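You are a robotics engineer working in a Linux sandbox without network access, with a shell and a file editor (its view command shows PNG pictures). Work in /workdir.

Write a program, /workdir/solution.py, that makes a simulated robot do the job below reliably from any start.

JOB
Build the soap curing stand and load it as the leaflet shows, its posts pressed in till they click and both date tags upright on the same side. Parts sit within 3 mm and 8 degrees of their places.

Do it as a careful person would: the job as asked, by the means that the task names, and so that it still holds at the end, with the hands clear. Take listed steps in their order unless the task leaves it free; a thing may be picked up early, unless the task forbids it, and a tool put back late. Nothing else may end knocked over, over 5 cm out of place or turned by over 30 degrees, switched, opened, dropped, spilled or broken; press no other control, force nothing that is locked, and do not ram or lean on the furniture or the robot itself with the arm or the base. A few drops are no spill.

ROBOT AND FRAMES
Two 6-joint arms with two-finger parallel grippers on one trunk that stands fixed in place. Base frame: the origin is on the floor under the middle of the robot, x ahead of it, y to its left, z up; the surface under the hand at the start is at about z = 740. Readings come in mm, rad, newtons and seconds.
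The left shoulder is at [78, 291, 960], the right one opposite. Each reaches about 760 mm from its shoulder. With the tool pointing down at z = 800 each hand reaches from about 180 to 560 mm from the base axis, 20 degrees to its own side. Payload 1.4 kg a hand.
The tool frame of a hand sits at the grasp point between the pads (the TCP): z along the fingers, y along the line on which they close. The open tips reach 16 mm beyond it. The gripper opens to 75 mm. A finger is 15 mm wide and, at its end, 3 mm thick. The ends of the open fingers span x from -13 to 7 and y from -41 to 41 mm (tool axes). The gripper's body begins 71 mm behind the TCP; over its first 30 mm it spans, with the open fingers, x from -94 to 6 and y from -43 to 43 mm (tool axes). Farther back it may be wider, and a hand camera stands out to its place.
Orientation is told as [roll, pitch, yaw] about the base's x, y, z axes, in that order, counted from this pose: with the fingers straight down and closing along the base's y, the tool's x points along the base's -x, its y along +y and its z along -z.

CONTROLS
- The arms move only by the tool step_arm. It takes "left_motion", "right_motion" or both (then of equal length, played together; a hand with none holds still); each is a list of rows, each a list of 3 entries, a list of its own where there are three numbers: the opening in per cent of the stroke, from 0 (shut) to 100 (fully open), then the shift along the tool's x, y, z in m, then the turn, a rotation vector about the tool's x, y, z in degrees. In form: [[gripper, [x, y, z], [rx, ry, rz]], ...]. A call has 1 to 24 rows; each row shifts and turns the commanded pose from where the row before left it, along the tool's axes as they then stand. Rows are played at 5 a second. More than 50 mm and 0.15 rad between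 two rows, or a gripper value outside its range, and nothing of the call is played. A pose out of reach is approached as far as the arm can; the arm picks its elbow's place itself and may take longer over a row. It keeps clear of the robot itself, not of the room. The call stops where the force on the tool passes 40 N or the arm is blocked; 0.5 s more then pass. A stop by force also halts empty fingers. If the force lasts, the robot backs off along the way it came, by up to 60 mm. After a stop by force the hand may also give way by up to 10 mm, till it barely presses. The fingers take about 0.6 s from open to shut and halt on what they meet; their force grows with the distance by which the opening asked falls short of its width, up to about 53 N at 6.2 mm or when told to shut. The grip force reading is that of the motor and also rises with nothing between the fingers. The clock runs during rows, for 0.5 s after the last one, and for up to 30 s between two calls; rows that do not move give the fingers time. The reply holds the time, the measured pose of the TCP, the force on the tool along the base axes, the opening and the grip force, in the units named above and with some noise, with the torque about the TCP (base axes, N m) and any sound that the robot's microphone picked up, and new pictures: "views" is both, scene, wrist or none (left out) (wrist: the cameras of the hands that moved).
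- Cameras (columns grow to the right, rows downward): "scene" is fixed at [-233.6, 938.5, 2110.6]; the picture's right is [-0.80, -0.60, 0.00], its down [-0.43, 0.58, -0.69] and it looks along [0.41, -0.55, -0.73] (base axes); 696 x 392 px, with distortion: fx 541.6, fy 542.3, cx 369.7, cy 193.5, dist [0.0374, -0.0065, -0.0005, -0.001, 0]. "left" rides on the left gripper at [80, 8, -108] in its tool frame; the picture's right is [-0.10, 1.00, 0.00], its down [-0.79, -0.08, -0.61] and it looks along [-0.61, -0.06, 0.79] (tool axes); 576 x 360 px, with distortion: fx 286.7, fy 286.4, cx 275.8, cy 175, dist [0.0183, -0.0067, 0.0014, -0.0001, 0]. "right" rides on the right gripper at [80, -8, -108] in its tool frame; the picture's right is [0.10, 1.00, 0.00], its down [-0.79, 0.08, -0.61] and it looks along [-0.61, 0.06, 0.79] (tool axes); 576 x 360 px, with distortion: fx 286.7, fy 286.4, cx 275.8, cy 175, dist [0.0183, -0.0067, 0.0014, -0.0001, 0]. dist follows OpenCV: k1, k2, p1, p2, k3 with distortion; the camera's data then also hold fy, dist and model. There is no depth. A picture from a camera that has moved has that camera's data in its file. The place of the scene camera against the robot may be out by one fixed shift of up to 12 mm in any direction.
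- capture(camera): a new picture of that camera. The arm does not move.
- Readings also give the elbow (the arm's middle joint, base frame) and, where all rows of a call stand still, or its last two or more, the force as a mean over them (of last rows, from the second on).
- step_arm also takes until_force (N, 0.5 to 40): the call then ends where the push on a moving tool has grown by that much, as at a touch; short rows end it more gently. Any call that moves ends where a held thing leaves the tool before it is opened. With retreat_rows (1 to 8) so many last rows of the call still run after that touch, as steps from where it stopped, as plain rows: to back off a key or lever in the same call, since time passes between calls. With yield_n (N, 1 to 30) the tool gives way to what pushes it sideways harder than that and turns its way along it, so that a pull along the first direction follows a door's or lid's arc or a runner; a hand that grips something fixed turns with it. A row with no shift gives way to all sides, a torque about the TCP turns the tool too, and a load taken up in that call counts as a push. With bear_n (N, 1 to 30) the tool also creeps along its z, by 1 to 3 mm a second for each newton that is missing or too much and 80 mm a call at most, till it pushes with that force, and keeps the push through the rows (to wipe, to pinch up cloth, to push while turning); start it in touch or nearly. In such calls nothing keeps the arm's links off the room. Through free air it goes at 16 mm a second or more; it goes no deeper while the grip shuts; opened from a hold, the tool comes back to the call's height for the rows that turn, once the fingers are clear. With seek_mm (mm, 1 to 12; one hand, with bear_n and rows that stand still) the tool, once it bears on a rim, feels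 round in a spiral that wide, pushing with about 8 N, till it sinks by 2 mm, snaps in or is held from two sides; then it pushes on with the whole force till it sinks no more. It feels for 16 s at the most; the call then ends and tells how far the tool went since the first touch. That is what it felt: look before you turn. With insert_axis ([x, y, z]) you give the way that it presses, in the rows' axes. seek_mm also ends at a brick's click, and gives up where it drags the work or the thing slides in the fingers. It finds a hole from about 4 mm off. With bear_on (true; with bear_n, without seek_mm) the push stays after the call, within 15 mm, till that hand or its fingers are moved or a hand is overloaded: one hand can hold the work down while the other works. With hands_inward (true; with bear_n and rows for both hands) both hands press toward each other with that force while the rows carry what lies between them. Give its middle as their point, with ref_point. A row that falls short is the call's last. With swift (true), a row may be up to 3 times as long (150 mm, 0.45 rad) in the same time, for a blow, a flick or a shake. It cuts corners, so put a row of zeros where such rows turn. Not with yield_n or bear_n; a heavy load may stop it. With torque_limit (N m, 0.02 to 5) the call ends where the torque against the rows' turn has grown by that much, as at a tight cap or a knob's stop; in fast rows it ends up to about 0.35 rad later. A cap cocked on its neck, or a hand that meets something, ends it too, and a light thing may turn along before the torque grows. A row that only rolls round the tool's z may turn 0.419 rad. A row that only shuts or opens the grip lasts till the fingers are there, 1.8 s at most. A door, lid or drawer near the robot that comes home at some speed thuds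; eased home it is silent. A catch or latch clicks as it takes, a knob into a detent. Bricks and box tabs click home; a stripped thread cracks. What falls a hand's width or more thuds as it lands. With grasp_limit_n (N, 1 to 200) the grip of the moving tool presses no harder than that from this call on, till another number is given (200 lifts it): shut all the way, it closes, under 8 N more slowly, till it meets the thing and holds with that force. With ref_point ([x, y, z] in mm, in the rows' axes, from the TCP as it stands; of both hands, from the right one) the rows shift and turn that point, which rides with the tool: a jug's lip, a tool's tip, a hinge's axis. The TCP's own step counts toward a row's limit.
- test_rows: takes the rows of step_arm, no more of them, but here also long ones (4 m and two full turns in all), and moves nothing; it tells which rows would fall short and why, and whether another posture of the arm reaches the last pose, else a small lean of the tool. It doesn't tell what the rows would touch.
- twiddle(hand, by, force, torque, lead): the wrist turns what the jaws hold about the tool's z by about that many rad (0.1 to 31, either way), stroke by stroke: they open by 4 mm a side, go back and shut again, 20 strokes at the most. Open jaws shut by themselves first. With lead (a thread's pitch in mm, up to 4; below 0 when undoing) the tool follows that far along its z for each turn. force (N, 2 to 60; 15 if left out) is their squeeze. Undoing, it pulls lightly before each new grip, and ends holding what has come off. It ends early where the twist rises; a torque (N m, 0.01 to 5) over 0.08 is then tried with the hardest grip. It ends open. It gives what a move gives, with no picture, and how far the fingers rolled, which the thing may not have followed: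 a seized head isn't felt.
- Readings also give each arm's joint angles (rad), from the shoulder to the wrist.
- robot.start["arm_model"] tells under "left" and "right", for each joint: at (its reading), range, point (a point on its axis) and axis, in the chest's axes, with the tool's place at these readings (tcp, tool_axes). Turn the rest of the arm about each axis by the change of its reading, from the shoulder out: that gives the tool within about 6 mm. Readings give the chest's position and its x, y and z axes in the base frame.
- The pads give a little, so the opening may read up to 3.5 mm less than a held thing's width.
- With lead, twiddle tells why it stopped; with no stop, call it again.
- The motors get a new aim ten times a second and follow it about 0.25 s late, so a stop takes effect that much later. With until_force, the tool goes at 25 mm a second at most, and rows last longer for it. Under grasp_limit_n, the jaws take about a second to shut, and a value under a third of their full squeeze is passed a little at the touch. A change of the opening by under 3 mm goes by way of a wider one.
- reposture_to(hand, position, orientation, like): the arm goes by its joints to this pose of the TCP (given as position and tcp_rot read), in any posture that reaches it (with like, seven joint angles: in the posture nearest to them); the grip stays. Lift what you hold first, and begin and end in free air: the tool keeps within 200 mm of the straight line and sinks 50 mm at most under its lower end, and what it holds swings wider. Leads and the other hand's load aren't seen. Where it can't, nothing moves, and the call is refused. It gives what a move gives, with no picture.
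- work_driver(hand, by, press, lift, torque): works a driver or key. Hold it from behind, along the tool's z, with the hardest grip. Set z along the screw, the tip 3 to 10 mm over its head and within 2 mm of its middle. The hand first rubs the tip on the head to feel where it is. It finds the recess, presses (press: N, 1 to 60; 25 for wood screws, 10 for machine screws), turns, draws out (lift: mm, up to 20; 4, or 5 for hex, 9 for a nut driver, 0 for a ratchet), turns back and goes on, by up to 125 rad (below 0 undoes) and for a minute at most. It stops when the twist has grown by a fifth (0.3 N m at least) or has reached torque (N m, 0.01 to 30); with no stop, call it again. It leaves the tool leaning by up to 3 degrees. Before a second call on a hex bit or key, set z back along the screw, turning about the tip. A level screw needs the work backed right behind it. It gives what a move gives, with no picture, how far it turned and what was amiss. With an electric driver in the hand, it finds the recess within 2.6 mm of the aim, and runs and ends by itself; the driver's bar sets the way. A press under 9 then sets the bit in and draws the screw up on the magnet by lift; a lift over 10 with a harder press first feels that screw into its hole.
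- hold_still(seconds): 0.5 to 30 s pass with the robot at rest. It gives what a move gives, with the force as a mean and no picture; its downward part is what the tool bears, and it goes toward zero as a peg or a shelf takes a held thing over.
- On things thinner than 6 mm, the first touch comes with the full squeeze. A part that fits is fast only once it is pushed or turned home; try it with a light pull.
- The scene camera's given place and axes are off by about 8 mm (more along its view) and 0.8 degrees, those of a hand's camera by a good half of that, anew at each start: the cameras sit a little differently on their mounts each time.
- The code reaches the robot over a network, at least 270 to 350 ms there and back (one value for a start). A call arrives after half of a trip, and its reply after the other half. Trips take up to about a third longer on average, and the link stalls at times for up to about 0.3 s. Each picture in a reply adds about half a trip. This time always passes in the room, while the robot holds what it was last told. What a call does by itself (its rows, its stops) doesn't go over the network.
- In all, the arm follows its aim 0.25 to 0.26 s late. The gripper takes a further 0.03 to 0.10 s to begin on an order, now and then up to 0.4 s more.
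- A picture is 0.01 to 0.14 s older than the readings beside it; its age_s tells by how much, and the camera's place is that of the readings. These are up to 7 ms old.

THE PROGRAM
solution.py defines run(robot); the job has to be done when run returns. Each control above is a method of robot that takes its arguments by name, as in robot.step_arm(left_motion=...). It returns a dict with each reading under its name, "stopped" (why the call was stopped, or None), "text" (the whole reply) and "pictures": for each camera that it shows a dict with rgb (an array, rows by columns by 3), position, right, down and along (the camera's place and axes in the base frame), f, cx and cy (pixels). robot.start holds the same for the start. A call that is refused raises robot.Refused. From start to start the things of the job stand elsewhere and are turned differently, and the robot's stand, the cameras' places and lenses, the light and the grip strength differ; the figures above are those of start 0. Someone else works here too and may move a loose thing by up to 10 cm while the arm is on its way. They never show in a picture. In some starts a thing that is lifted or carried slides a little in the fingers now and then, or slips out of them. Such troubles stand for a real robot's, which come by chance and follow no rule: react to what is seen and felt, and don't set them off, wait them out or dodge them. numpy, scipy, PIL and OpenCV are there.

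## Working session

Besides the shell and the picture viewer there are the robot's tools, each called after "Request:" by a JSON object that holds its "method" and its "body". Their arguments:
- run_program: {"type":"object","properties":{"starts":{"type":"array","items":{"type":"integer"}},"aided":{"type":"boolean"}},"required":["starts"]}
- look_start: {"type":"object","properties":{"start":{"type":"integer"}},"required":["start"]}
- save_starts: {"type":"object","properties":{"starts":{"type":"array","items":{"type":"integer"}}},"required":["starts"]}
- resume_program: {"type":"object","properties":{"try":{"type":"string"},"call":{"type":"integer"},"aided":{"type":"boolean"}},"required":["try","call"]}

Start 0 reads:
time_s: 0.0
left_position: [288.0, 168.1, 1002.0]
left_tcp_rot: [-0.007, 0.002, -0.003]
left_contact_force: [0.9, 0.8, -0.6]
left_ft_torque: [-0.03, 0.0, 0.02]
left_gripper_width: 74.8
left_finger_force: 0.1
left_joint angles: [0.449, 0.115, 0.0, 1.616, 1.407, 1.564, 0.443]
left_elbow: [103.9, 275.8, 1222.6]
right_position: [314.4, -112.4, 969.8]
right_tcp_rot: [0.007, 0.0, 0.003]
right_contact_force: [-0.5, 0.3, 0.0]
right_ft_torque: [-0.01, -0.01, -0.02]
right_gripper_width: 74.5
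right_finger_force: 0.1
right_joint angles: [0.559, 0.305, 0.0, 1.511, 1.321, 1.566, 0.555]
right_elbow: [143.3, -247.8, 1213.7]
chest position: [0.1, 0.1, 960.0]
chest axes: [[1.0, -0.0002, 0.0], [0.0002, 1.0, 0.0], [0.0, 0.0, 1.0]]
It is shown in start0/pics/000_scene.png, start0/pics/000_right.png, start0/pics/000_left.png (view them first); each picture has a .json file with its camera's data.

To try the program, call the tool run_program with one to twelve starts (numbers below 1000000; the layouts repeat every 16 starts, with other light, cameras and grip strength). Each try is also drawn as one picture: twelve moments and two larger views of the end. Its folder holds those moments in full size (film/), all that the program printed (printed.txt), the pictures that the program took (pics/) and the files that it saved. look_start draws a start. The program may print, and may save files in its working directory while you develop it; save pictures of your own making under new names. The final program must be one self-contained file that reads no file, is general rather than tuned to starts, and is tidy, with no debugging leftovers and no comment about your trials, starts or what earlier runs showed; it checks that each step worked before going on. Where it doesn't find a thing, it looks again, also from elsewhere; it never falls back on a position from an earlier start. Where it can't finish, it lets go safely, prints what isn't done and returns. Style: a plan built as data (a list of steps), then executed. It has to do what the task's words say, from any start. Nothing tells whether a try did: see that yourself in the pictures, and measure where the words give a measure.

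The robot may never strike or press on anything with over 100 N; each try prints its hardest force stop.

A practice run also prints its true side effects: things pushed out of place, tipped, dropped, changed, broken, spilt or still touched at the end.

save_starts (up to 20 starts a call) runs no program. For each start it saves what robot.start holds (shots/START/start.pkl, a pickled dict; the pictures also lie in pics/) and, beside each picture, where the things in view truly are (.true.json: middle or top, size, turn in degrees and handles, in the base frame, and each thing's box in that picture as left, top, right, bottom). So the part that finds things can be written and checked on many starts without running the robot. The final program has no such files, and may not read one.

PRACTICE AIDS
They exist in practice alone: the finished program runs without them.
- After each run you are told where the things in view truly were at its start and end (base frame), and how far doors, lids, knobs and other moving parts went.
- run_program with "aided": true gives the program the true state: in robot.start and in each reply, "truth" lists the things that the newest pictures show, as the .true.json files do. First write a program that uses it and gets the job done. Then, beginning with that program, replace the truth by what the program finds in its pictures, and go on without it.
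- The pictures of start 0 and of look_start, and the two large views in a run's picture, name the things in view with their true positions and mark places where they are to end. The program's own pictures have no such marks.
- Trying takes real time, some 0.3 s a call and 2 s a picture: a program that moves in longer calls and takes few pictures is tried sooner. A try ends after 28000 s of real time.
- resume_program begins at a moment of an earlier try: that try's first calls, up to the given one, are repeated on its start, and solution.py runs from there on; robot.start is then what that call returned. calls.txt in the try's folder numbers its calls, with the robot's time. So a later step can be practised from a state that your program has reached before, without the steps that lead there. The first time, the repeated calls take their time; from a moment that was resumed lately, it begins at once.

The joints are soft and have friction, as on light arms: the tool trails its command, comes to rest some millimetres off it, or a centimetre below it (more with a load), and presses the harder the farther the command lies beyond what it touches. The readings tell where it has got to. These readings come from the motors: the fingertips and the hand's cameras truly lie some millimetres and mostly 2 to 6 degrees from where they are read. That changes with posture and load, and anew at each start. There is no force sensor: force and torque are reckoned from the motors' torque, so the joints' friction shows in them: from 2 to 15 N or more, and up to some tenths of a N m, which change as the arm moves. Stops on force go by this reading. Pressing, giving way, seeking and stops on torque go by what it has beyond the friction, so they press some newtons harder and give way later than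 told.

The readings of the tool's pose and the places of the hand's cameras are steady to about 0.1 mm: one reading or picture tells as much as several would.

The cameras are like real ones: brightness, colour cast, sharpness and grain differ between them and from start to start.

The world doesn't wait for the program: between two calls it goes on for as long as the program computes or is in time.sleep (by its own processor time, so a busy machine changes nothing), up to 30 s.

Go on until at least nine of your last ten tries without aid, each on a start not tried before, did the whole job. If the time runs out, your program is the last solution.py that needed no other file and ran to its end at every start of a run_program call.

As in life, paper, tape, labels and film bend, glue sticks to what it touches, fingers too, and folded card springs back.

```bash
cd /workdir; ls -laR . | head -50; cat start0/pics/*.json; nproc; free -g; python3 --version
```

```text
.:
total 16
drwxr-xr-x  4 agent agent 4096 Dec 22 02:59 .
drwxr-xr-x 22 root  root  4096 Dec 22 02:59 ..
drwxr-xr-x  2 agent agent 4096 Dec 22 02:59 pics
drwxr-xr-x  3 agent agent 4096 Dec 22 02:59 start0

./pics:
total 8
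drwxr-xr-x 2 agent agent 4096 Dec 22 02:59 .
drwxr-xr-x 4 agent agent 4096 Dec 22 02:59 ..

./start0:
total 12
drwxr-xr-x 3 agent agent 4096 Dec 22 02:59 .
drwxr-xr-x 4 agent agent 4096 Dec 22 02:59 ..
drwxr-xr-x 2 agent agent 4096 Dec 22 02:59 pics

./start0/pics:
total 952
drwxr-xr-x 2 agent agent   4096 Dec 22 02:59 .
drwxr-xr-x 3 agent agent   4096 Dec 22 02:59 ..
-rw-r--r-- 1 agent agent    276 Jan  1  1970 000_left.json
-rw-r--r-- 1 agent agent 276914 Jan  1  1970 000_left.png
-rw-r--r-- 1 agent agent    276 Jan  1  1970 000_right.json
-rw-r--r-- 1 agent agent 282657 Jan  1  1970 000_right.png
-rw-r--r-- 1 agent agent    275 Jan  1  1970 000_scene.json
-rw-r--r-- 1 agent agent 388221 Jan  1  1970 000_scene.png
{"position": [208.2, 176.8, 1109.8], "right": [0.101, 0.9949, -0.0083], "down": [0.7872, -0.0749, 0.6122], "along": [0.6083, -0.0683, -0.7907], "f": 286.7, "cx": 275.8, "cy": 175.0, "fy": 286.4, "dist": [0.0183, -0.0067, 0.0014, -0.0001, 0], "model": "radial", "age_s": 0.047}{"position": [234.2, -121.2, 1077.9], "right": [-0.1019, 0.9948, 0.0052], "down": [0.7859, 0.0773, 0.6135], "along": [0.6099, 0.0665, -0.7897], "f": 286.7, "cx": 275.8, "cy": 175.0, "fy": 286.4, "dist": [0.0183, -0.0067, 0.0014, -0.0001, 0], "model": "radial", "age_s": 0.029}{"position": [-233.6, 938.5, 2110.6], "right": [-0.8029, -0.5961, 0.0], "down": [-0.4343, 0.5849, -0.6851], "along": [0.4084, -0.55, -0.7285], "f": 541.6, "cx": 369.7, "cy": 193.5, "fy": 542.3, "dist": [0.0374, -0.0065, -0.0005, -0.001, 0], "model": "radial", "age_s": 0.067}2
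               total        used        free      shared  buff/cache   available
Mem:               3           0           3           0           0           3
Swap:              0           0           0
Python 3.13.15
```

View /workdir/start0/pics/000_scene.png

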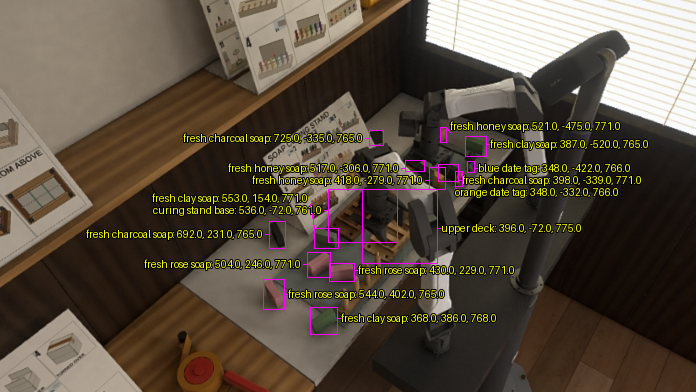

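View /workdir/start0/pics/000_right.png

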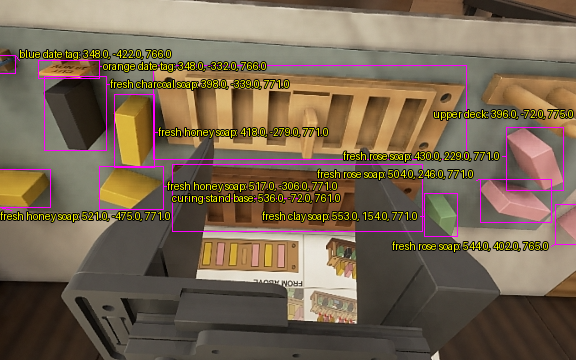

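View /workdir/start0/pics/000_left.png

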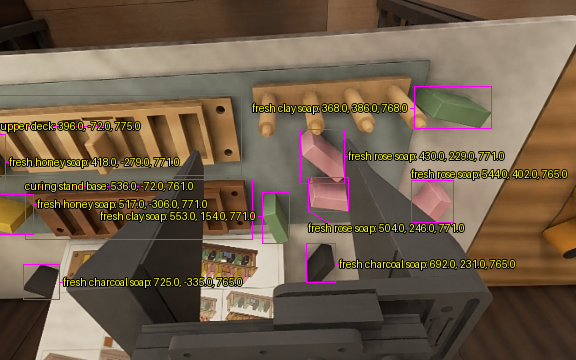

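Request:
{"method": "save_starts", "body": {"starts": [0,1,2,3,4,5,6,7,8,9,10,11,12,13,14,15]}}

```text
shots/0: start.pkl, pics/000_scene.true.json, pics/000_right.true.json, pics/000_left.true.json
shots/1: start.pkl, pics/000_scene.true.json, pics/000_right.true.json, pics/000_left.true.json
shots/2: start.pkl, pics/000_scene.true.json, pics/000_right.true.json, pics/000_left.true.json
shots/3: start.pkl, pics/000_scene.true.json, pics/000_right.true.json, pics/000_left.true.json
shots/4: start.pkl, pics/000_scene.true.json, pics/000_right.true.json, pics/000_left.true.json
shots/5: start.pkl, pics/000_scene.true.json, pics/000_right.true.json, pics/000_left.true.json
shots/6: start.pkl, pics/000_scene.true.json, pics/000_right.true.json, pics/000_left.true.json
shots/7: start.pkl, pics/000_scene.true.json, pics/000_right.true.json, pics/000_left.true.json
shots/8: start.pkl, pics/000_scene.true.json, pics/000_right.true.json, pics/000_left.true.json
shots/9: start.pkl, pics/000_scene.true.json, pics/000_right.true.json, pics/000_left.true.json
shots/10: start.pkl, pics/000_scene.true.json, pics/000_right.true.json, pics/000_left.true.json
shots/11: start.pkl, pics/000_scene.true.json, pics/000_right.true.json, pics/000_left.true.json
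shots/12: start.pkl, pics/000_scene.true.json, pics/000_right.true.json, pics/000_left.true.json
shots/13: start.pkl, pics/000_scene.true.json, pics/000_right.true.json, pics/000_left.true.json
shots/14: start.pkl, pics/000_scene.true.json, pics/000_right.true.json, pics/000_left.true.json
shots/15: start.pkl, pics/000_scene.true.json, pics/000_right.true.json, pics/000_left.true.json
```

```bash
cd /workdir; ls shots/0 shots/0/pics; cat shots/0/pics/000_scene.true.json; echo; python3 -c "
import pickle
s=pickle.load(open('shots/0/start.pkl','rb'))
for k,v in s.items():
    if k=='pictures':
        for c,p in v.items(): print(c,{a:(b.shape if hasattr(b,'shape') else b) for a,b in p.items()})
    else: print(k,repr(v))
"
```

```text
shots/0:
pics
start.pkl

shots/0/pics:
000_left.json
000_left.png
000_left.true.json
000_right.json
000_right.png
000_right.true.json
000_scene.json
000_scene.png
000_scene.true.json
{"time_s": 0.0, "things": [{"name": "curing stand base", "centre": [536.0, -72.0, 761.0], "size": [356.0, 100.0, 30.0], "yaw": -90.0, "tilt": 0, "foot_top_z": [746.0, 776.0], "box": [328, 189, 397, 242]}, {"name": "upper deck", "centre": [396.0, -72.0, 775.0], "size": [356.0, 100.0, 58.0], "yaw": -90.0, "tilt": 0, "foot_top_z": [746.0, 804.0], "box": [362, 189, 437, 263]}, {"name": "fresh charcoal soap", "centre": [398.0, -339.0, 771.0], "size": [22.0, 70.0, 50.0], "yaw": 89.0, "tilt": 0, "foot_top_z": [746.0, 796.0], "box": [438, 164, 458, 181]}, {"name": "fresh clay soap", "centre": [553.0, 154.0, 771.0], "size": [22.0, 70.0, 50.0], "yaw": 106.0, "tilt": 0, "foot_top_z": [746.0, 796.0], "box": [314, 228, 338, 248]}, {"name": "fresh charcoal soap", "centre": [725.0, -335.0, 765.0], "size": [22.0, 70.0, 50.0], "yaw": 139.0, "tilt": 0, "foot_top_z": [740.0, 790.0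], "box": [369, 130, 383, 145]}, {"name": "fresh clay soap", "centre": [368.0, 386.0, 768.0], "size": [22.0, 70.0, 50.0], "yaw": -18.0, "tilt": 6, "foot_top_z": [740.0, 797.0], "box": [310, 307, 337, 334]}, {"name": "fresh charcoal soap", "centre": [692.0, 231.0, 765.0], "size": [22.0, 70.0, 50.0], "yaw": 63.0, "tilt": 0, "foot_top_z": [740.0, 790.0], "box": [269, 221, 285, 248]}, {"name": "fresh clay soap", "centre": [387.0, -520.0, 765.0], "size": [22.0, 70.0, 50.0], "yaw": -85.0, "tilt": 0, "foot_top_z": [740.0, 790.0], "box": [465, 136, 486, 156]}, {"name": "fresh rose soap", "centre": [430.0, 229.0, 771.0], "size": [22.0, 70.0, 50.0], "yaw": 135.0, "tilt": 0, "foot_top_z": [746.0, 796.0], "box": [329, 263, 354, 281]}, {"name": "fresh honey soap", "centre": [517.0, -306.0, 771.0], "size": [22.0, 70.0, 50.0], "yaw": 156.0, "tilt": 0, "foot_top_z": [746.0, 796.0], "box": [405, 160, 424, 171]}, {"name": "fresh rose soap", "centre": [544.0, 402.0, 765.0], "size": [22.0, 70.0, 50.0], "yaw": 72.0, "tilt": 0, "foot_top_z": [740.0, 790.0], "box": [263, 279, 284, 309]}, {"name": "fresh honey soap", "centre": [521.0, -475.0, 771.0], "size": [22.0, 70.0, 50.0], "yaw": 178.0, "tilt": 0, "foot_top_z": [746.0, 796.0], "box": [440, 127, 446, 142]}, {"name": "fresh rose soap", "centre": [504.0, 246.0, 771.0], "size": [22.0, 70.0, 50.0], "yaw": 168.0, "tilt": 0, "foot_top_z": [746.0, 796.0], "box": [307, 252, 330, 277]}, {"name": "fresh honey soap", "centre": [418.0, -279.0, 771.0], "size": [22.0, 70.0, 50.0], "yaw": -98.0, "tilt": 0, "foot_top_z": [746.0, 796.0], "box": [429, 167, 445, 189]}, {"name": "blue date tag", "centre": [348.0, -422.0, 766.0], "size": [40.0, 3.0, 40.0], "yaw": -90.0, "tilt": 0, "foot_top_z": [746.0, 786.0], "box": [467, 161, 474, 172]}, {"name": "orange date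 tag", "centre": [348.0, -332.0, 766.0], "size": [40.0, 3.0, 40.0], "yaw": -90.0, "tilt": 0, "foot_top_z": [746.0, 786.0], "box": [455, 171, 462, 186]}]}
stopped None
text 'time_s: 0.0\nleft_position: [288.0, 168.1, 1002.0]\nleft_tcp_rot: [-0.007, 0.002, -0.003]\nleft_contact_force: [0.9, 0.8, -0.6]\nleft_ft_torque: [-0.03, 0.0, 0.02]\nleft_gripper_width: 74.8\nleft_finger_force: 0.1\nleft_joint angles: [0.449, 0.115, 0.0, 1.616, 1.407, 1.564, 0.443]\nleft_elbow: [103.9, 275.8, 1222.6]\nright_position: [314.4, -112.4, 969.8]\nright_tcp_rot: [0.007, 0.0, 0.003]\nright_contact_force: [-0.5, 0.3, 0.0]\nright_ft_torque: [-0.01, -0.01, -0.02]\nright_gripper_width: 74.5\nright_finger_force: 0.1\nright_joint angles: [0.559, 0.305, 0.0, 1.511, 1.321, 1.566, 0.555]\nright_elbow: [143.3, -247.8, 1213.7]\nchest position: [0.1, 0.1, 960.0]\nchest axes: [[1.0, -0.0002, 0.0], [0.0002, 1.0, 0.0], [0.0, 0.0, 1.0]]'
time_s 0.0
left_position [288.0, 168.1, 1002.0]
left_tcp_rot [-0.007, 0.002, -0.003]
left_contact_force [0.9, 0.8, -0.6]
left_ft_torque [-0.03, 0.0, 0.02]
left_gripper_width 74.8
left_finger_force 0.1
left_joint angles [0.449, 0.115, 0.0, 1.616, 1.407, 1.564, 0.443]
left_elbow [103.9, 275.8, 1222.6]
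right_position [314.4, -112.4, 969.8]
right_tcp_rot [0.007, 0.0, 0.003]
right_contact_force [-0.5, 0.3, 0.0]
right_ft_torque [-0.01, -0.01, -0.02]
right_gripper_width 74.5
right_finger_force 0.1
right_joint angles [0.559, 0.305, 0.0, 1.511, 1.321, 1.566, 0.555]
right_elbow [143.3, -247.8, 1213.7]
chest position [0.1, 0.1, 960.0]
chest axes [[1.0, -0.0002, 0.0], [0.0002, 1.0, 0.0], [0.0, 0.0, 1.0]]
scene {'position': (3,), 'right': (3,), 'down': (3,), 'along': (3,), 'f': 541.6, 'cx': 369.7, 'cy': 193.5, 'fy': 542.3, 'dist': (5,), 'model': 'radial', 'age_s': 0.067, 'rgb': (392, 696, 3)}
right {'position': (3,), 'right': (3,), 'down': (3,), 'along': (3,), 'f': 286.7, 'cx': 275.8, 'cy': 175.0, 'fy': 286.4, 'dist': (5,), 'model': 'radial', 'age_s': 0.029, 'rgb': (360, 576, 3)}
left {'position': (3,), 'right': (3,), 'down': (3,), 'along': (3,), 'f': 286.7, 'cx': 275.8, 'cy': 175.0, 'fy': 286.4, 'dist': (5,), 'model': 'radial', 'age_s': 0.047, 'rgb': (360, 576, 3)}
arm_model {'left': {'at': [0.4482, 0.11554, 0.0, 1.6167, 1.40761, 1.56399, 0.44401], 'range': [[-2.58309, 3.01942], [-1.53589, 2.05949], [0.0, 0.0], [0.03491, 3.05433], [-1.53589, 1.53589], [0.03491, 3.10669], [-2.05949, 2.05949]], 'point': [[60.0, 300.0, -40.9], [78.0, 291.3, 0.0], [78.0, 291.3, 0.0], [105.4, 278.1, 262.2], [332.1, 169.2, 282.1], [367.8, 152.0, 208.2], [332.1, 168.9, 172.8]], 'axis': [[0.0, 0.0, -1.0], [0.4333, 0.9013, 0.0], [0.0, 0.0, 0.0], [0.4333, 0.9013, 0.0], [0.4333, 0.9013, 0.0], [0.9013, -0.4333, 0.0019], [0.0012, 0.007, 1.0]], 'slides': [False, False, False, False, False, False, False], 'tcp': [288.0, 168.2, 41.9], 'tool_axes': [[-1.0, 0.0041, 0.0012], [0.0041, 1.0, -0.007], [-0.0012, -0.007, -1.0]]}, 'right': {'at': [0.5592, 0.30491, 0.0, 1.51198, 1.32052, 1.56521, 0.55501], 'range': [[-2.58309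, 3.01942], [-1.53589, 2.05949], [0.0, 0.0], [0.03491, 3.05433], [-1.53589, 1.53589], [0.03491, 3.10669], [-2.05949, 2.05949]], 'point': [[60.0, -300.0, -40.9], [76.9, -289.4, 0.0], [76.9, -289.4, 0.0], [144.1, -247.3, 251.8], [357.9, -113.5, 250.3], [391.7, -92.4, 176.5], [358.2, -113.1, 141.0]], 'axis': [[0.0, 0.0, 1.0], [-0.5306, 0.8477, 0.0], [0.0, 0.0, 0.0], [-0.5306, 0.8477, 0.0], [-0.5306, 0.8477, 0.0], [-0.8476, -0.5306, -0.0042], [0.0006, 0.0069, -1.0]], 'slides': [False, False, False, False, False, False, False], 'tcp': [314.3, -112.4, 10.0], 'tool_axes': [[-1.0, -0.0043, -0.0006], [-0.0043, 1.0, 0.0069], [0.0006, 0.0069, -1.0]]}}
```

```bash
cd /workdir; mkdir -p v; python3 -c "
from PIL import Image
for c in ['scene','left','right']:
    im=Image.open(f'shots/0/pics/000_{c}.png'); im=im.resize((im.width*2,im.height*2),Image.LANCZOS)
    if c!='scene': im=im.rotate(180)
    im.save(f'v/s0_{c}.png')
"
```

```text
(no output)
```

View /workdir/v/s0_scene.png

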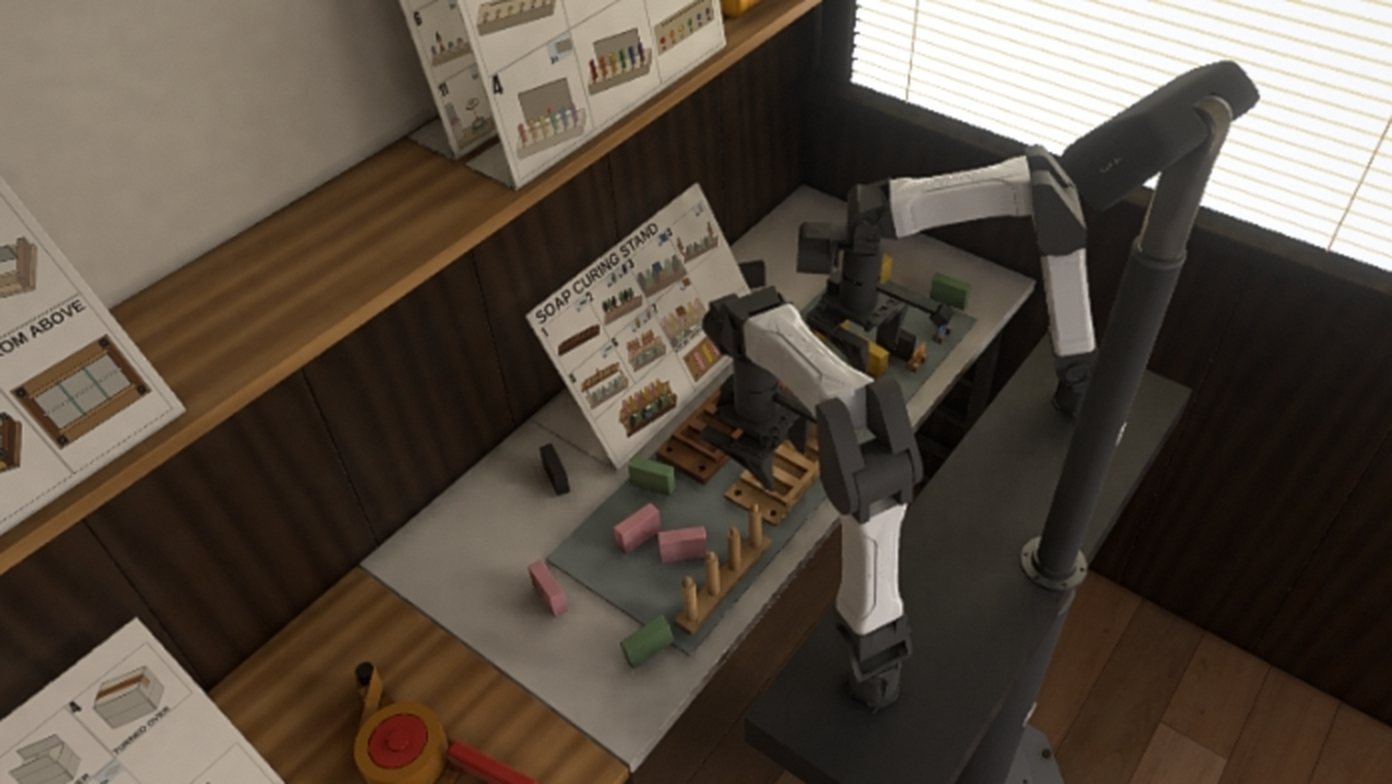

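View /workdir/v/s0_left.png

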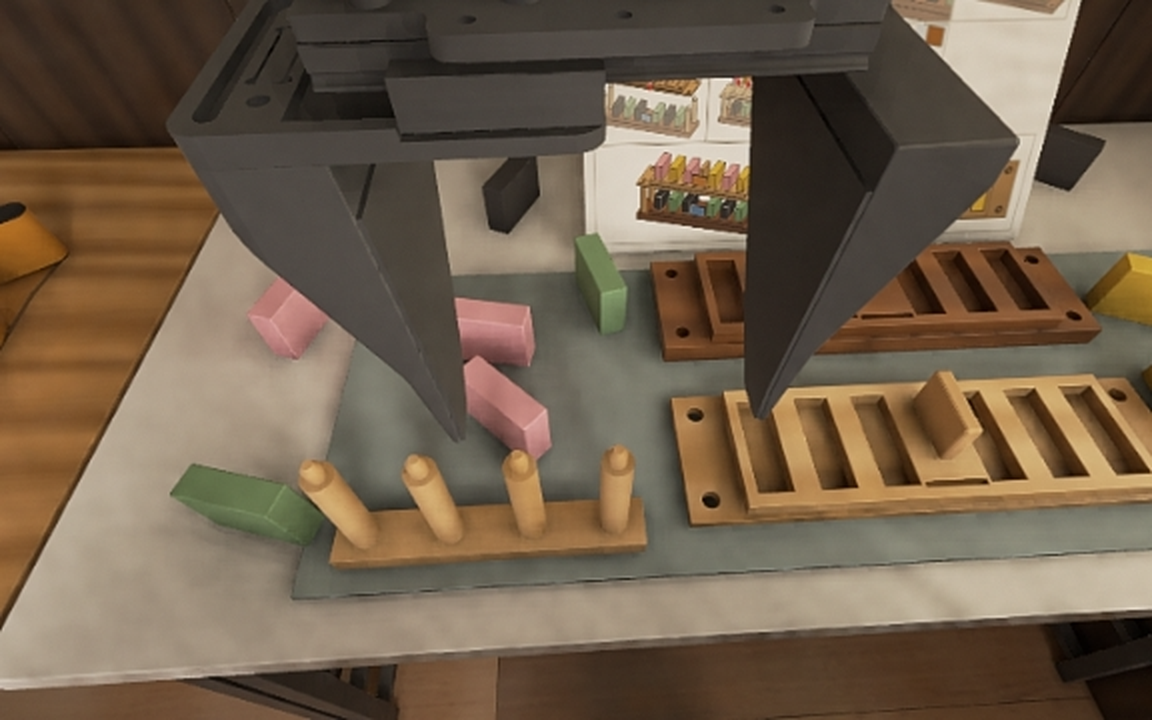

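View /workdir/v/s0_right.png

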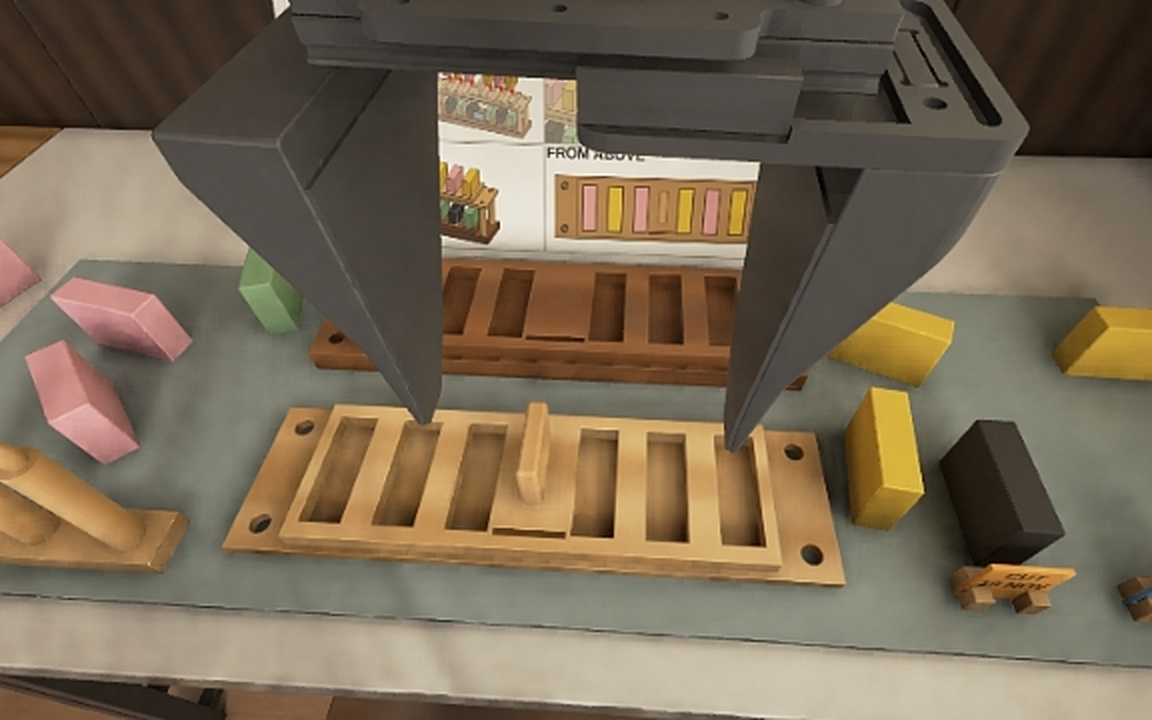

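```bash
cd /workdir; cat > tr.py <<'E'
import json,sys
def things(s):
    out={}
    for c in ['scene','left','right']:
        for t in json.load(open(f'shots/{s}/pics/000_{c}.true.json'))['things']:
            out[(t['name'],tuple(t['centre']))]=t
    return list(out.values())
if __name__=='__main__':
    for s in range(16):
        print('--',s)
        T=things(s)
        for t in sorted(T,key=lambda t:t['name']):
            print('  ',t['name'].replace('fresh ','').replace(' soap',''),[int(x) for x in t['centre']],int(t['yaw']),t['tilt'] or '',end=';')
        print()
E
python3 tr.py; python3 -c "
from PIL import Image
for k in range(4):
    W=Image.new('RGB',(696*2,392*2))
    for i in range(4):
        W.paste(Image.open(f'shots/{k*4+i}/pics/000_scene.png'),((i%2)*696,(i//2)*392))
    W.save(f'v/sc{k}.png')
"
```

```text
-- 0
   blue date tag [348, -422, 766] -90 ;   curing stand base [536, -72, 761] -90 ;   charcoal [398, -339, 771] 89 ;   charcoal [725, -335, 765] 139 ;   charcoal [692, 231, 765] 63 ;   clay [553, 154, 771] 106 ;   clay [368, 386, 768] -18 6;   clay [387, -520, 765] -85 ;   honey [517, -306, 771] 156 ;   honey [521, -475, 771] 178 ;   honey [418, -279, 771] -98 ;   rose [430, 229, 771] 135 ;   rose [544, 402, 765] 72 ;   rose [504, 246, 771] 168 ;   orange date tag [348, -332, 766] -90 ;   upper deck [396, -72, 775] -90 ;
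-- 1
   blue date tag [398, -372, 766] -90 ;   curing stand base [586, -22, 761] -90 ;   charcoal [562, -520, 765] 25 ;   charcoal [737, -332, 765] 165 ;   charcoal [351, 231, 765] 1 ;   clay [568, 389, 771] -37 ;   clay [537, 275, 771] -14 ;   clay [621, -434, 771] 0 ;   honey [544, -393, 771] 152 ;   honey [433, -431, 771] -76 ;   honey [613, -253, 771] -161 ;   rose [614, 304, 771] -98 ;   rose [465, 470, 765] -64 ;   rose [455, 217, 771] -23 ;   orange date tag [398, -282, 766] -90 ;   upper deck [446, -22, 775] -90 ;
-- 2
   blue date tag [348, -572, 766] -90 ;   curing stand base [536, -222, 761] -90 ;   charcoal [481, -523, 771] 3 ;   charcoal [683, -514, 765] -9 ;   charcoal [497, 140, 771] -147 ;   clay [641, 50, 751] 160 90;   clay [320, -74, 771] -176 ;   clay [628, -638, 751] -116 90;   honey [324, -671, 769] 16 7;   honey [477, -691, 765] -67 ;   honey [483, -449, 771] 61 ;   rose [623, 177, 751] -70 90;   rose [435, 14, 771] 149 ;   rose [556, 278, 765] 120 ;   orange date tag [348, -482, 766] -90 ;   upper deck [396, -222, 775] -90 ;
-- 3
   blue date tag [348, -422, 766] -90 ;   curing stand base [552, -77, 761] 89 ;   charcoal [377, -385, 771] -3 ;   charcoal [568, -501, 771] 104 ;   charcoal [411, 379, 769] 40 7;   clay [552, 233, 771] 72 ;   clay [436, 225, 771] -90 ;   clay [296, -281, 765] -178 ;   honey [397, -475, 771] 80 ;   honey [463, -403, 771] 28 ;   honey [616, -321, 769] -69 7;   rose [432, 161, 771] 22 ;   rose [463, 292, 771] -33 ;   rose [575, 434, 765] -141 ;   orange date tag [348, -332, 766] -90 ;   upper deck [420, -119, 775] -92 ;
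-- 4
   blue date tag [398, -472, 766] -90 ;   curing stand base [586, -122, 761] -90 ;   charcoal [408, -569, 765] -90 ;   charcoal [486, -357, 771] -90 ;   charcoal [718, 162, 765] 14 ;   clay [534, 156, 771] -60 ;   clay [465, 393, 765] 15 ;   clay [469, -411, 771] -123 ;   honey [555, -510, 771] 176 ;   honey [635, -477, 771] -42 ;   honey [634, -404, 771] -98 ;   rose [588, 332, 769] 3 6;   rose [616, 135, 771] 29 ;   rose [540, 348, 765] -31 ;   orange date tag [398, -382, 766] -90 ;   upper deck [446, -122, 775] -90 ;
-- 5
   blue date tag [348, -472, 766] -90 ;   curing stand base [536, -122, 761] -90 ;   charcoal [418, -448, 771] 70 ;   charcoal [436, -357, 771] -90 ;   charcoal [415, 174, 771] -73 ;   clay [535, 167, 771] 97 ;   clay [474, 300, 771] 85 ;   clay [463, -532, 771] -64 ;   honey [300, -526, 765] 174 ;   honey [563, -441, 771] 97 ;   honey [553, -524, 771] 62 ;   rose [493, 233, 771] 72 ;   rose [434, 394, 765] 86 ;   rose [630, 329, 751] 5 90;   orange date tag [348, -382, 766] -90 ;   upper deck [396, -122, 775] -90 ;
-- 6
   blue date tag [298, -522, 766] -90 ;   curing stand base [486, -172, 761] -90 ;   charcoal [594, -469, 765] 80 ;   charcoal [332, -446, 771] 175 ;   charcoal [420, 245, 771] -76 ;   clay [445, 171, 771] 121 ;   clay [247, 66, 765] 180 ;   clay [378, -379, 771] -80 ;   honey [566, -546, 769] 127 7;   honey [500, -628, 769] -148 6;   honey [403, -457, 771] -97 ;   rose [585, 99, 751] 107 90;   rose [641, 149, 765] 165 ;   rose [358, 52, 771] 81 ;   orange date tag [298, -432, 766] -90 ;   upper deck [346, -172, 775] -90 ;
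-- 7
   blue date tag [298, -472, 766] -90 ;   curing stand base [486, -122, 761] -90 ;   charcoal [519, -590, 765] 53 ;   charcoal [386, -357, 771] -90 ;   charcoal [500, 220, 771] -72 ;   clay [419, 292, 771] 170 ;   clay [345, 399, 765] -153 ;   clay [488, -340, 771] -67 ;   honey [564, -410, 769] 67 7;   honey [473, -469, 771] -59 ;   honey [318, -544, 771] 94 ;   rose [497, 289, 771] 70 ;   rose [624, 253, 765] -62 ;   rose [565, 146, 765] 3 ;   orange date tag [298, -382, 766] -90 ;   upper deck [346, -122, 775] -90 ;
-- 8
   blue date tag [398, -472, 766] -90 ;   curing stand base [586, -122, 761] -90 ;   charcoal [603, -382, 771] 102 ;   charcoal [484, -586, 751] -76 90;   charcoal [611, 114, 771] 81 ;   clay [613, 188, 771] -47 ;   clay [496, 415, 765] 110 ;   clay [486, -481, 771] -90 ;   honey [496, -429, 771] -66 ;   honey [623, -532, 771] 9 ;   honey [376, -563, 770] 126 11;   rose [703, 198, 765] -179 ;   rose [485, 242, 771] 106 ;   rose [581, 264, 771] -118 ;   orange date tag [398, -382, 766] -90 ;   upper deck [446, -122, 775] -90 ;
-- 9
   blue date tag [398, -422, 766] -90 ;   curing stand base [586, -72, 761] -90 ;   charcoal [503, -311, 771] -87 ;   charcoal [400, -538, 751] -80 90;   charcoal [668, 338, 769] -58 7;   clay [530, 352, 771] 7 ;   clay [592, 152, 771] 86 ;   clay [687, -484, 751] 9 90;   honey [527, -370, 771] -120 ;   honey [497, -511, 770] 28 9;   honey [662, -370, 769] 107 8;   rose [434, 450, 765] -72 ;   rose [603, 241, 771] -17 ;   rose [482, 200, 771] 132 ;   orange date tag [398, -332, 766] -90 ;   upper deck [436, -94, 775] 95 ;
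-- 10
   blue date tag [398, -372, 766] -90 ;   curing stand base [586, -22, 761] -90 ;   charcoal [513, -320, 771] 2 ;   charcoal [552, -418, 771] -85 ;   charcoal [613, 373, 771] 94 ;   clay [548, 345, 771] -1 ;   clay [475, 343, 771] 139 ;   clay [443, -287, 771] 174 ;   honey [734, -312, 765] 68 ;   honey [456, -517, 765] 43 ;   honey [661, -427, 765] -7 ;   rose [472, 437, 768] 14 6;   rose [625, 214, 771] -46 ;   rose [486, 213, 771] -90 ;   orange date tag [398, -282, 766] -90 ;   upper deck [446, -22, 775] -90 ;
-- 11
   blue date tag [298, -372, 766] -90 ;   curing stand base [486, -22, 761] -90 ;   charcoal [278, -474, 769] 146 7;   charcoal [533, -264, 771] 112 ;   charcoal [421, 424, 765] -92 ;   clay [485, 207, 771] 133 ;   clay [371, 333, 771] 104 ;   clay [354, -443, 771] 28 ;   honey [617, -463, 765] 30 ;   honey [372, -332, 771] 170 ;   honey [457, -361, 771] -40 ;   rose [514, 348, 771] -43 ;   rose [526, 427, 769] 127 8;   rose [314, 486, 765] 134 ;   orange date tag [298, -282, 766] -90 ;   upper deck [346, -22, 775] -90 ;
-- 12
   blue date tag [398, -522, 766] -90 ;   curing stand base [586, -172, 761] -90 ;   charcoal [477, -449, 771] 88 ;   charcoal [595, -507, 771] -126 ;   charcoal [498, 308, 765] 154 ;   clay [612, 54, 771] -82 ;   clay [422, 333, 765] -26 ;   clay [665, -439, 765] 174 ;   honey [383, -622, 765] -105 ;   honey [624, -639, 751] 100 90;   honey [591, -407, 771] -90 ;   rose [457, 123, 771] -40 ;   rose [544, 85, 771] -12 ;   rose [568, 332, 765] -151 ;   orange date tag [398, -432, 766] -90 ;   upper deck [446, -172, 775] -90 ;
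-- 13
   blue date tag [298, -422, 766] -90 ;   curing stand base [486, -72, 761] -90 ;   charcoal [434, -355, 771] -104 ;   charcoal [284, -517, 769] -49 9;   charcoal [545, 389, 751] -100 90;   clay [453, 167, 771] -119 ;   clay [603, 297, 765] -123 ;   clay [407, -458, 771] 60 ;   honey [495, -451, 771] 173 ;   honey [565, -484, 769] -79 7;   honey [671, -340, 765] 174 ;   rose [395, 430, 765] 173 ;   rose [552, 197, 770] 124 10;   rose [461, 365, 770] 20 9;   orange date tag [298, -332, 766] -90 ;   upper deck [346, -72, 775] -90 ;
-- 14
   blue date tag [298, -372, 766] -90 ;   curing stand base [486, -22, 761] -90 ;   charcoal [461, -470, 769] -163 7;   charcoal [612, -451, 765] -14 ;   charcoal [390, 413, 771] 22 10;   clay [555, 347, 770] 129 10;   clay [386, 275, 771] -90 ;   clay [405, -343, 771] -81 ;   honey [367, -491, 751] -107 90;   honey [665, -306, 765] 70 ;   honey [503, -361, 771] 155 ;   rose [452, 430, 769] 162 7;   rose [530, 255, 771] 177 ;   rose [427, 343, 771] -85 ;   orange date tag [298, -282, 766] -90 ;   upper deck [346, -22, 775] -90 ;
-- 15
   blue date tag [348, -572, 766] -90 ;   curing stand base [536, -222, 761] -90 ;   charcoal [702, -618, 765] -173 ;   charcoal [438, -507, 771] 44 ;   charcoal [559, 41, 771] 3 ;   clay [425, 62, 771] 94 ;   clay [591, 204, 771] 179 ;   clay [336, -671, 765] -86 ;   honey [517, -501, 771] -28 ;   honey [481, -593, 771] -150 ;   honey [398, -594, 771] -136 ;   rose [640, 67, 765] 68 ;   rose [466, 242, 751] -78 90;   rose [436, 13, 771] -90 ;   orange date tag [348, -482, 766] -90 ;   upper deck [397, -243, 775] 82 ;
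```

View /workdir/v/sc0.png

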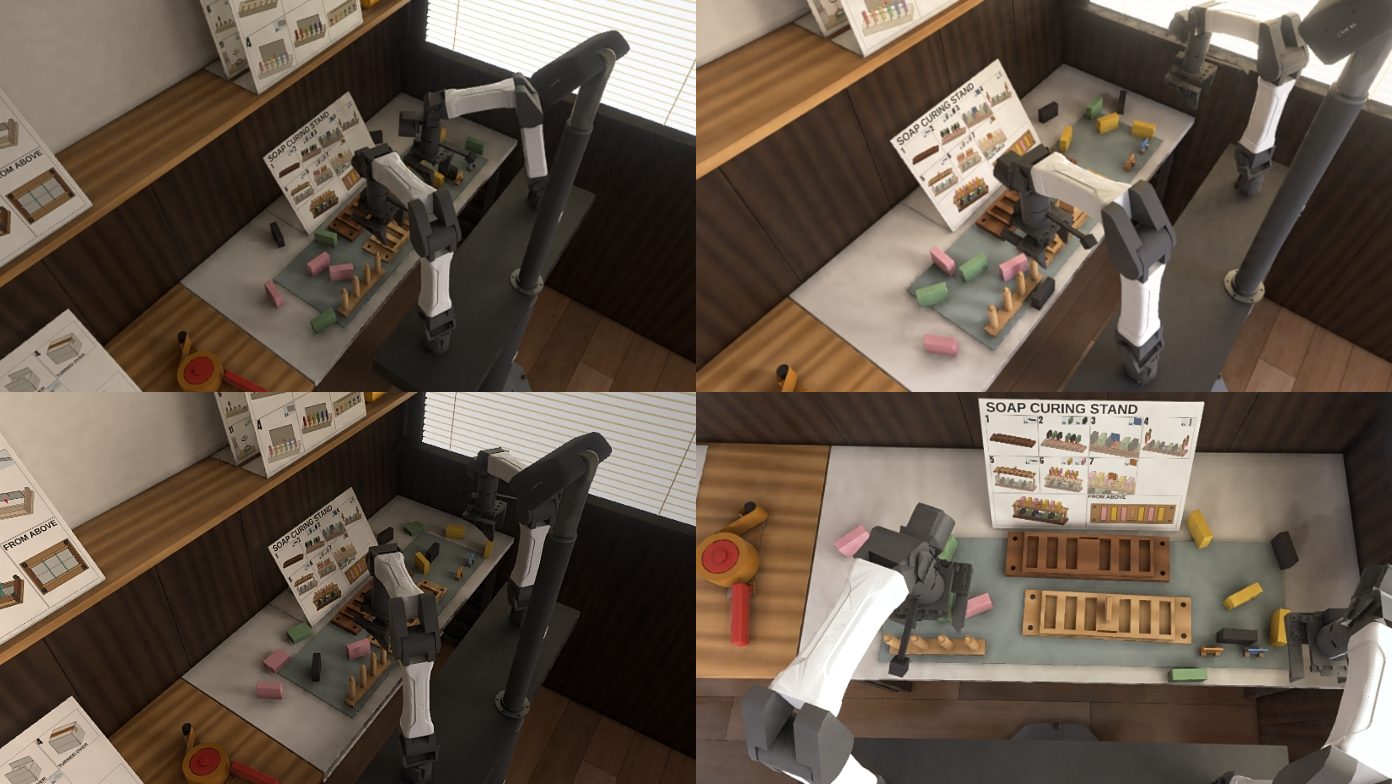

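View /workdir/v/sc1.png

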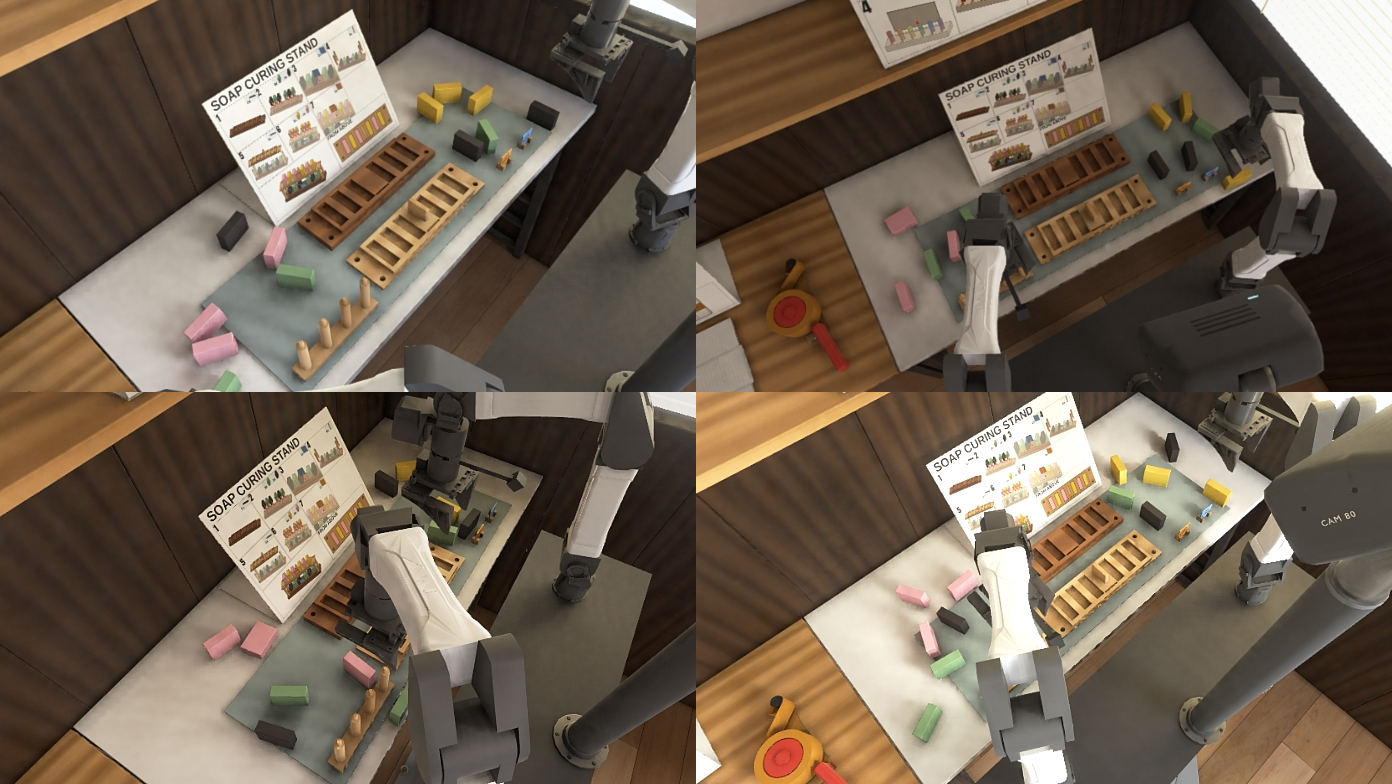

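View /workdir/v/sc2.png

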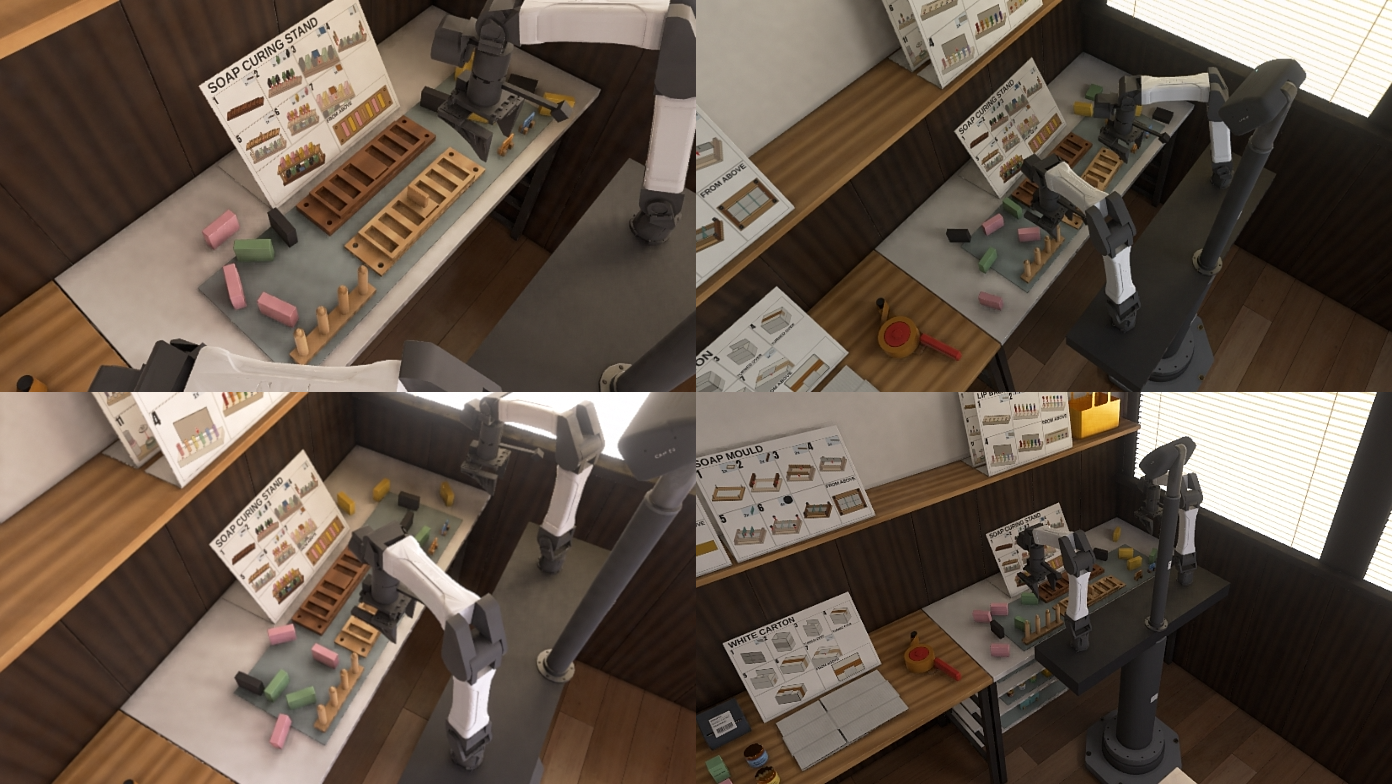

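View /workdir/v/sc3.png

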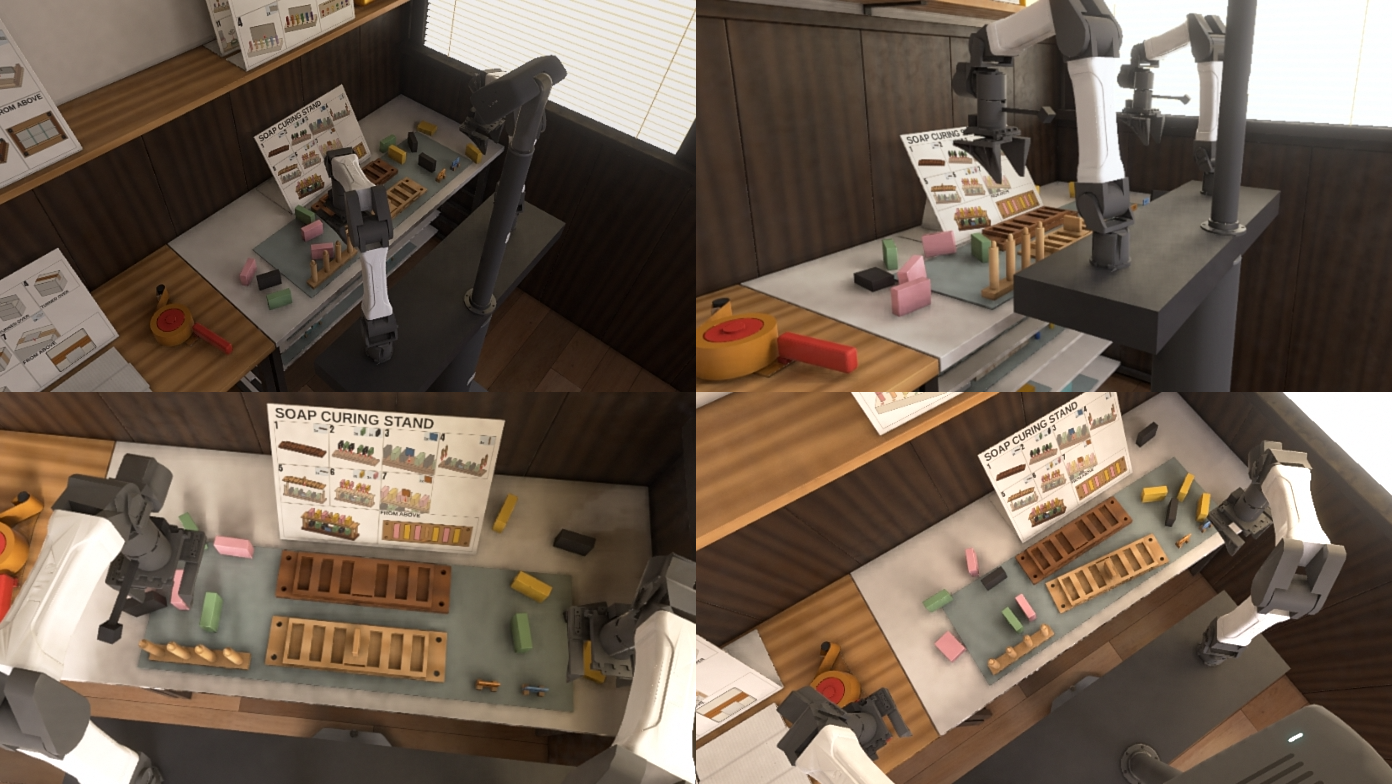

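Request:
{"method": "look_start", "body": {"start": 3}}

```text
time_s: 0.0
left_position: [346.8, 190.0, 970.6]
left_tcp_rot: [0.002, -0.003, -0.003]
left_contact_force: [0.8, 1.1, 0.3]
left_ft_torque: [0.0, -0.03, -0.01]
left_gripper_width: 75.2
left_finger_force: 0.0
left_joint angles: [0.323, 0.291, 0.0, 1.527, 1.321, 1.573, 0.318]
left_elbow: [147.7, 269.3, 1211.1]
right_position: [273.8, -445.7, 969.1]
right_tcp_rot: [-0.007, 0.004, -0.005]
right_contact_force: [0.0, -0.1, 0.7]
right_ft_torque: [-0.04, 0.02, -0.02]
right_gripper_width: 75.0
right_finger_force: 0.0
right_joint angles: [-0.51, 0.093, 0.0, 1.773, 1.276, 1.58, -0.504]
right_elbow: [98.3, -324.1, 1224.0]
chest position: [-0.1, 0.1, 960.0]
chest axes: [[1.0, 0.0, 0.0], [0.0, 1.0, 0.0], [0.0, 0.0, 1.0]]
pictures: runs/002_start3/pics/000_scene.png, runs/002_start3/pics/000_right.png, runs/002_start3/pics/000_left.png
```

View /workdir/runs/002_start3/pics/000_scene.png

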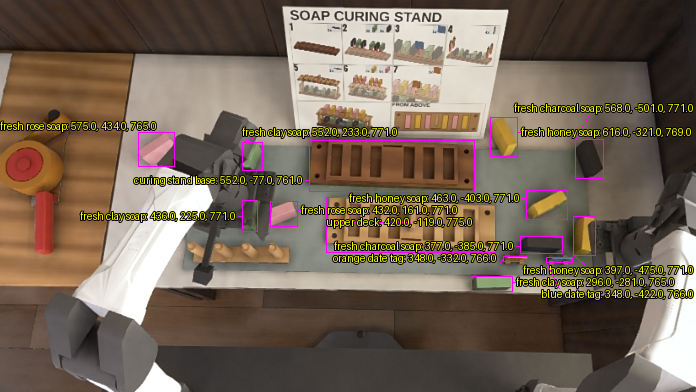

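```bash
cd /workdir; python3 -c "
from PIL import Image
W=Image.new('RGB',(1500,1000))
im=Image.open('shots/14/pics/000_scene.png').crop((255,5,515,170)).resize((1500,952),Image.LANCZOS)
im.save('v/a.png')
"; ls runs runs/*
```

```text
runs:
002_start3

runs/002_start3:
pics
```

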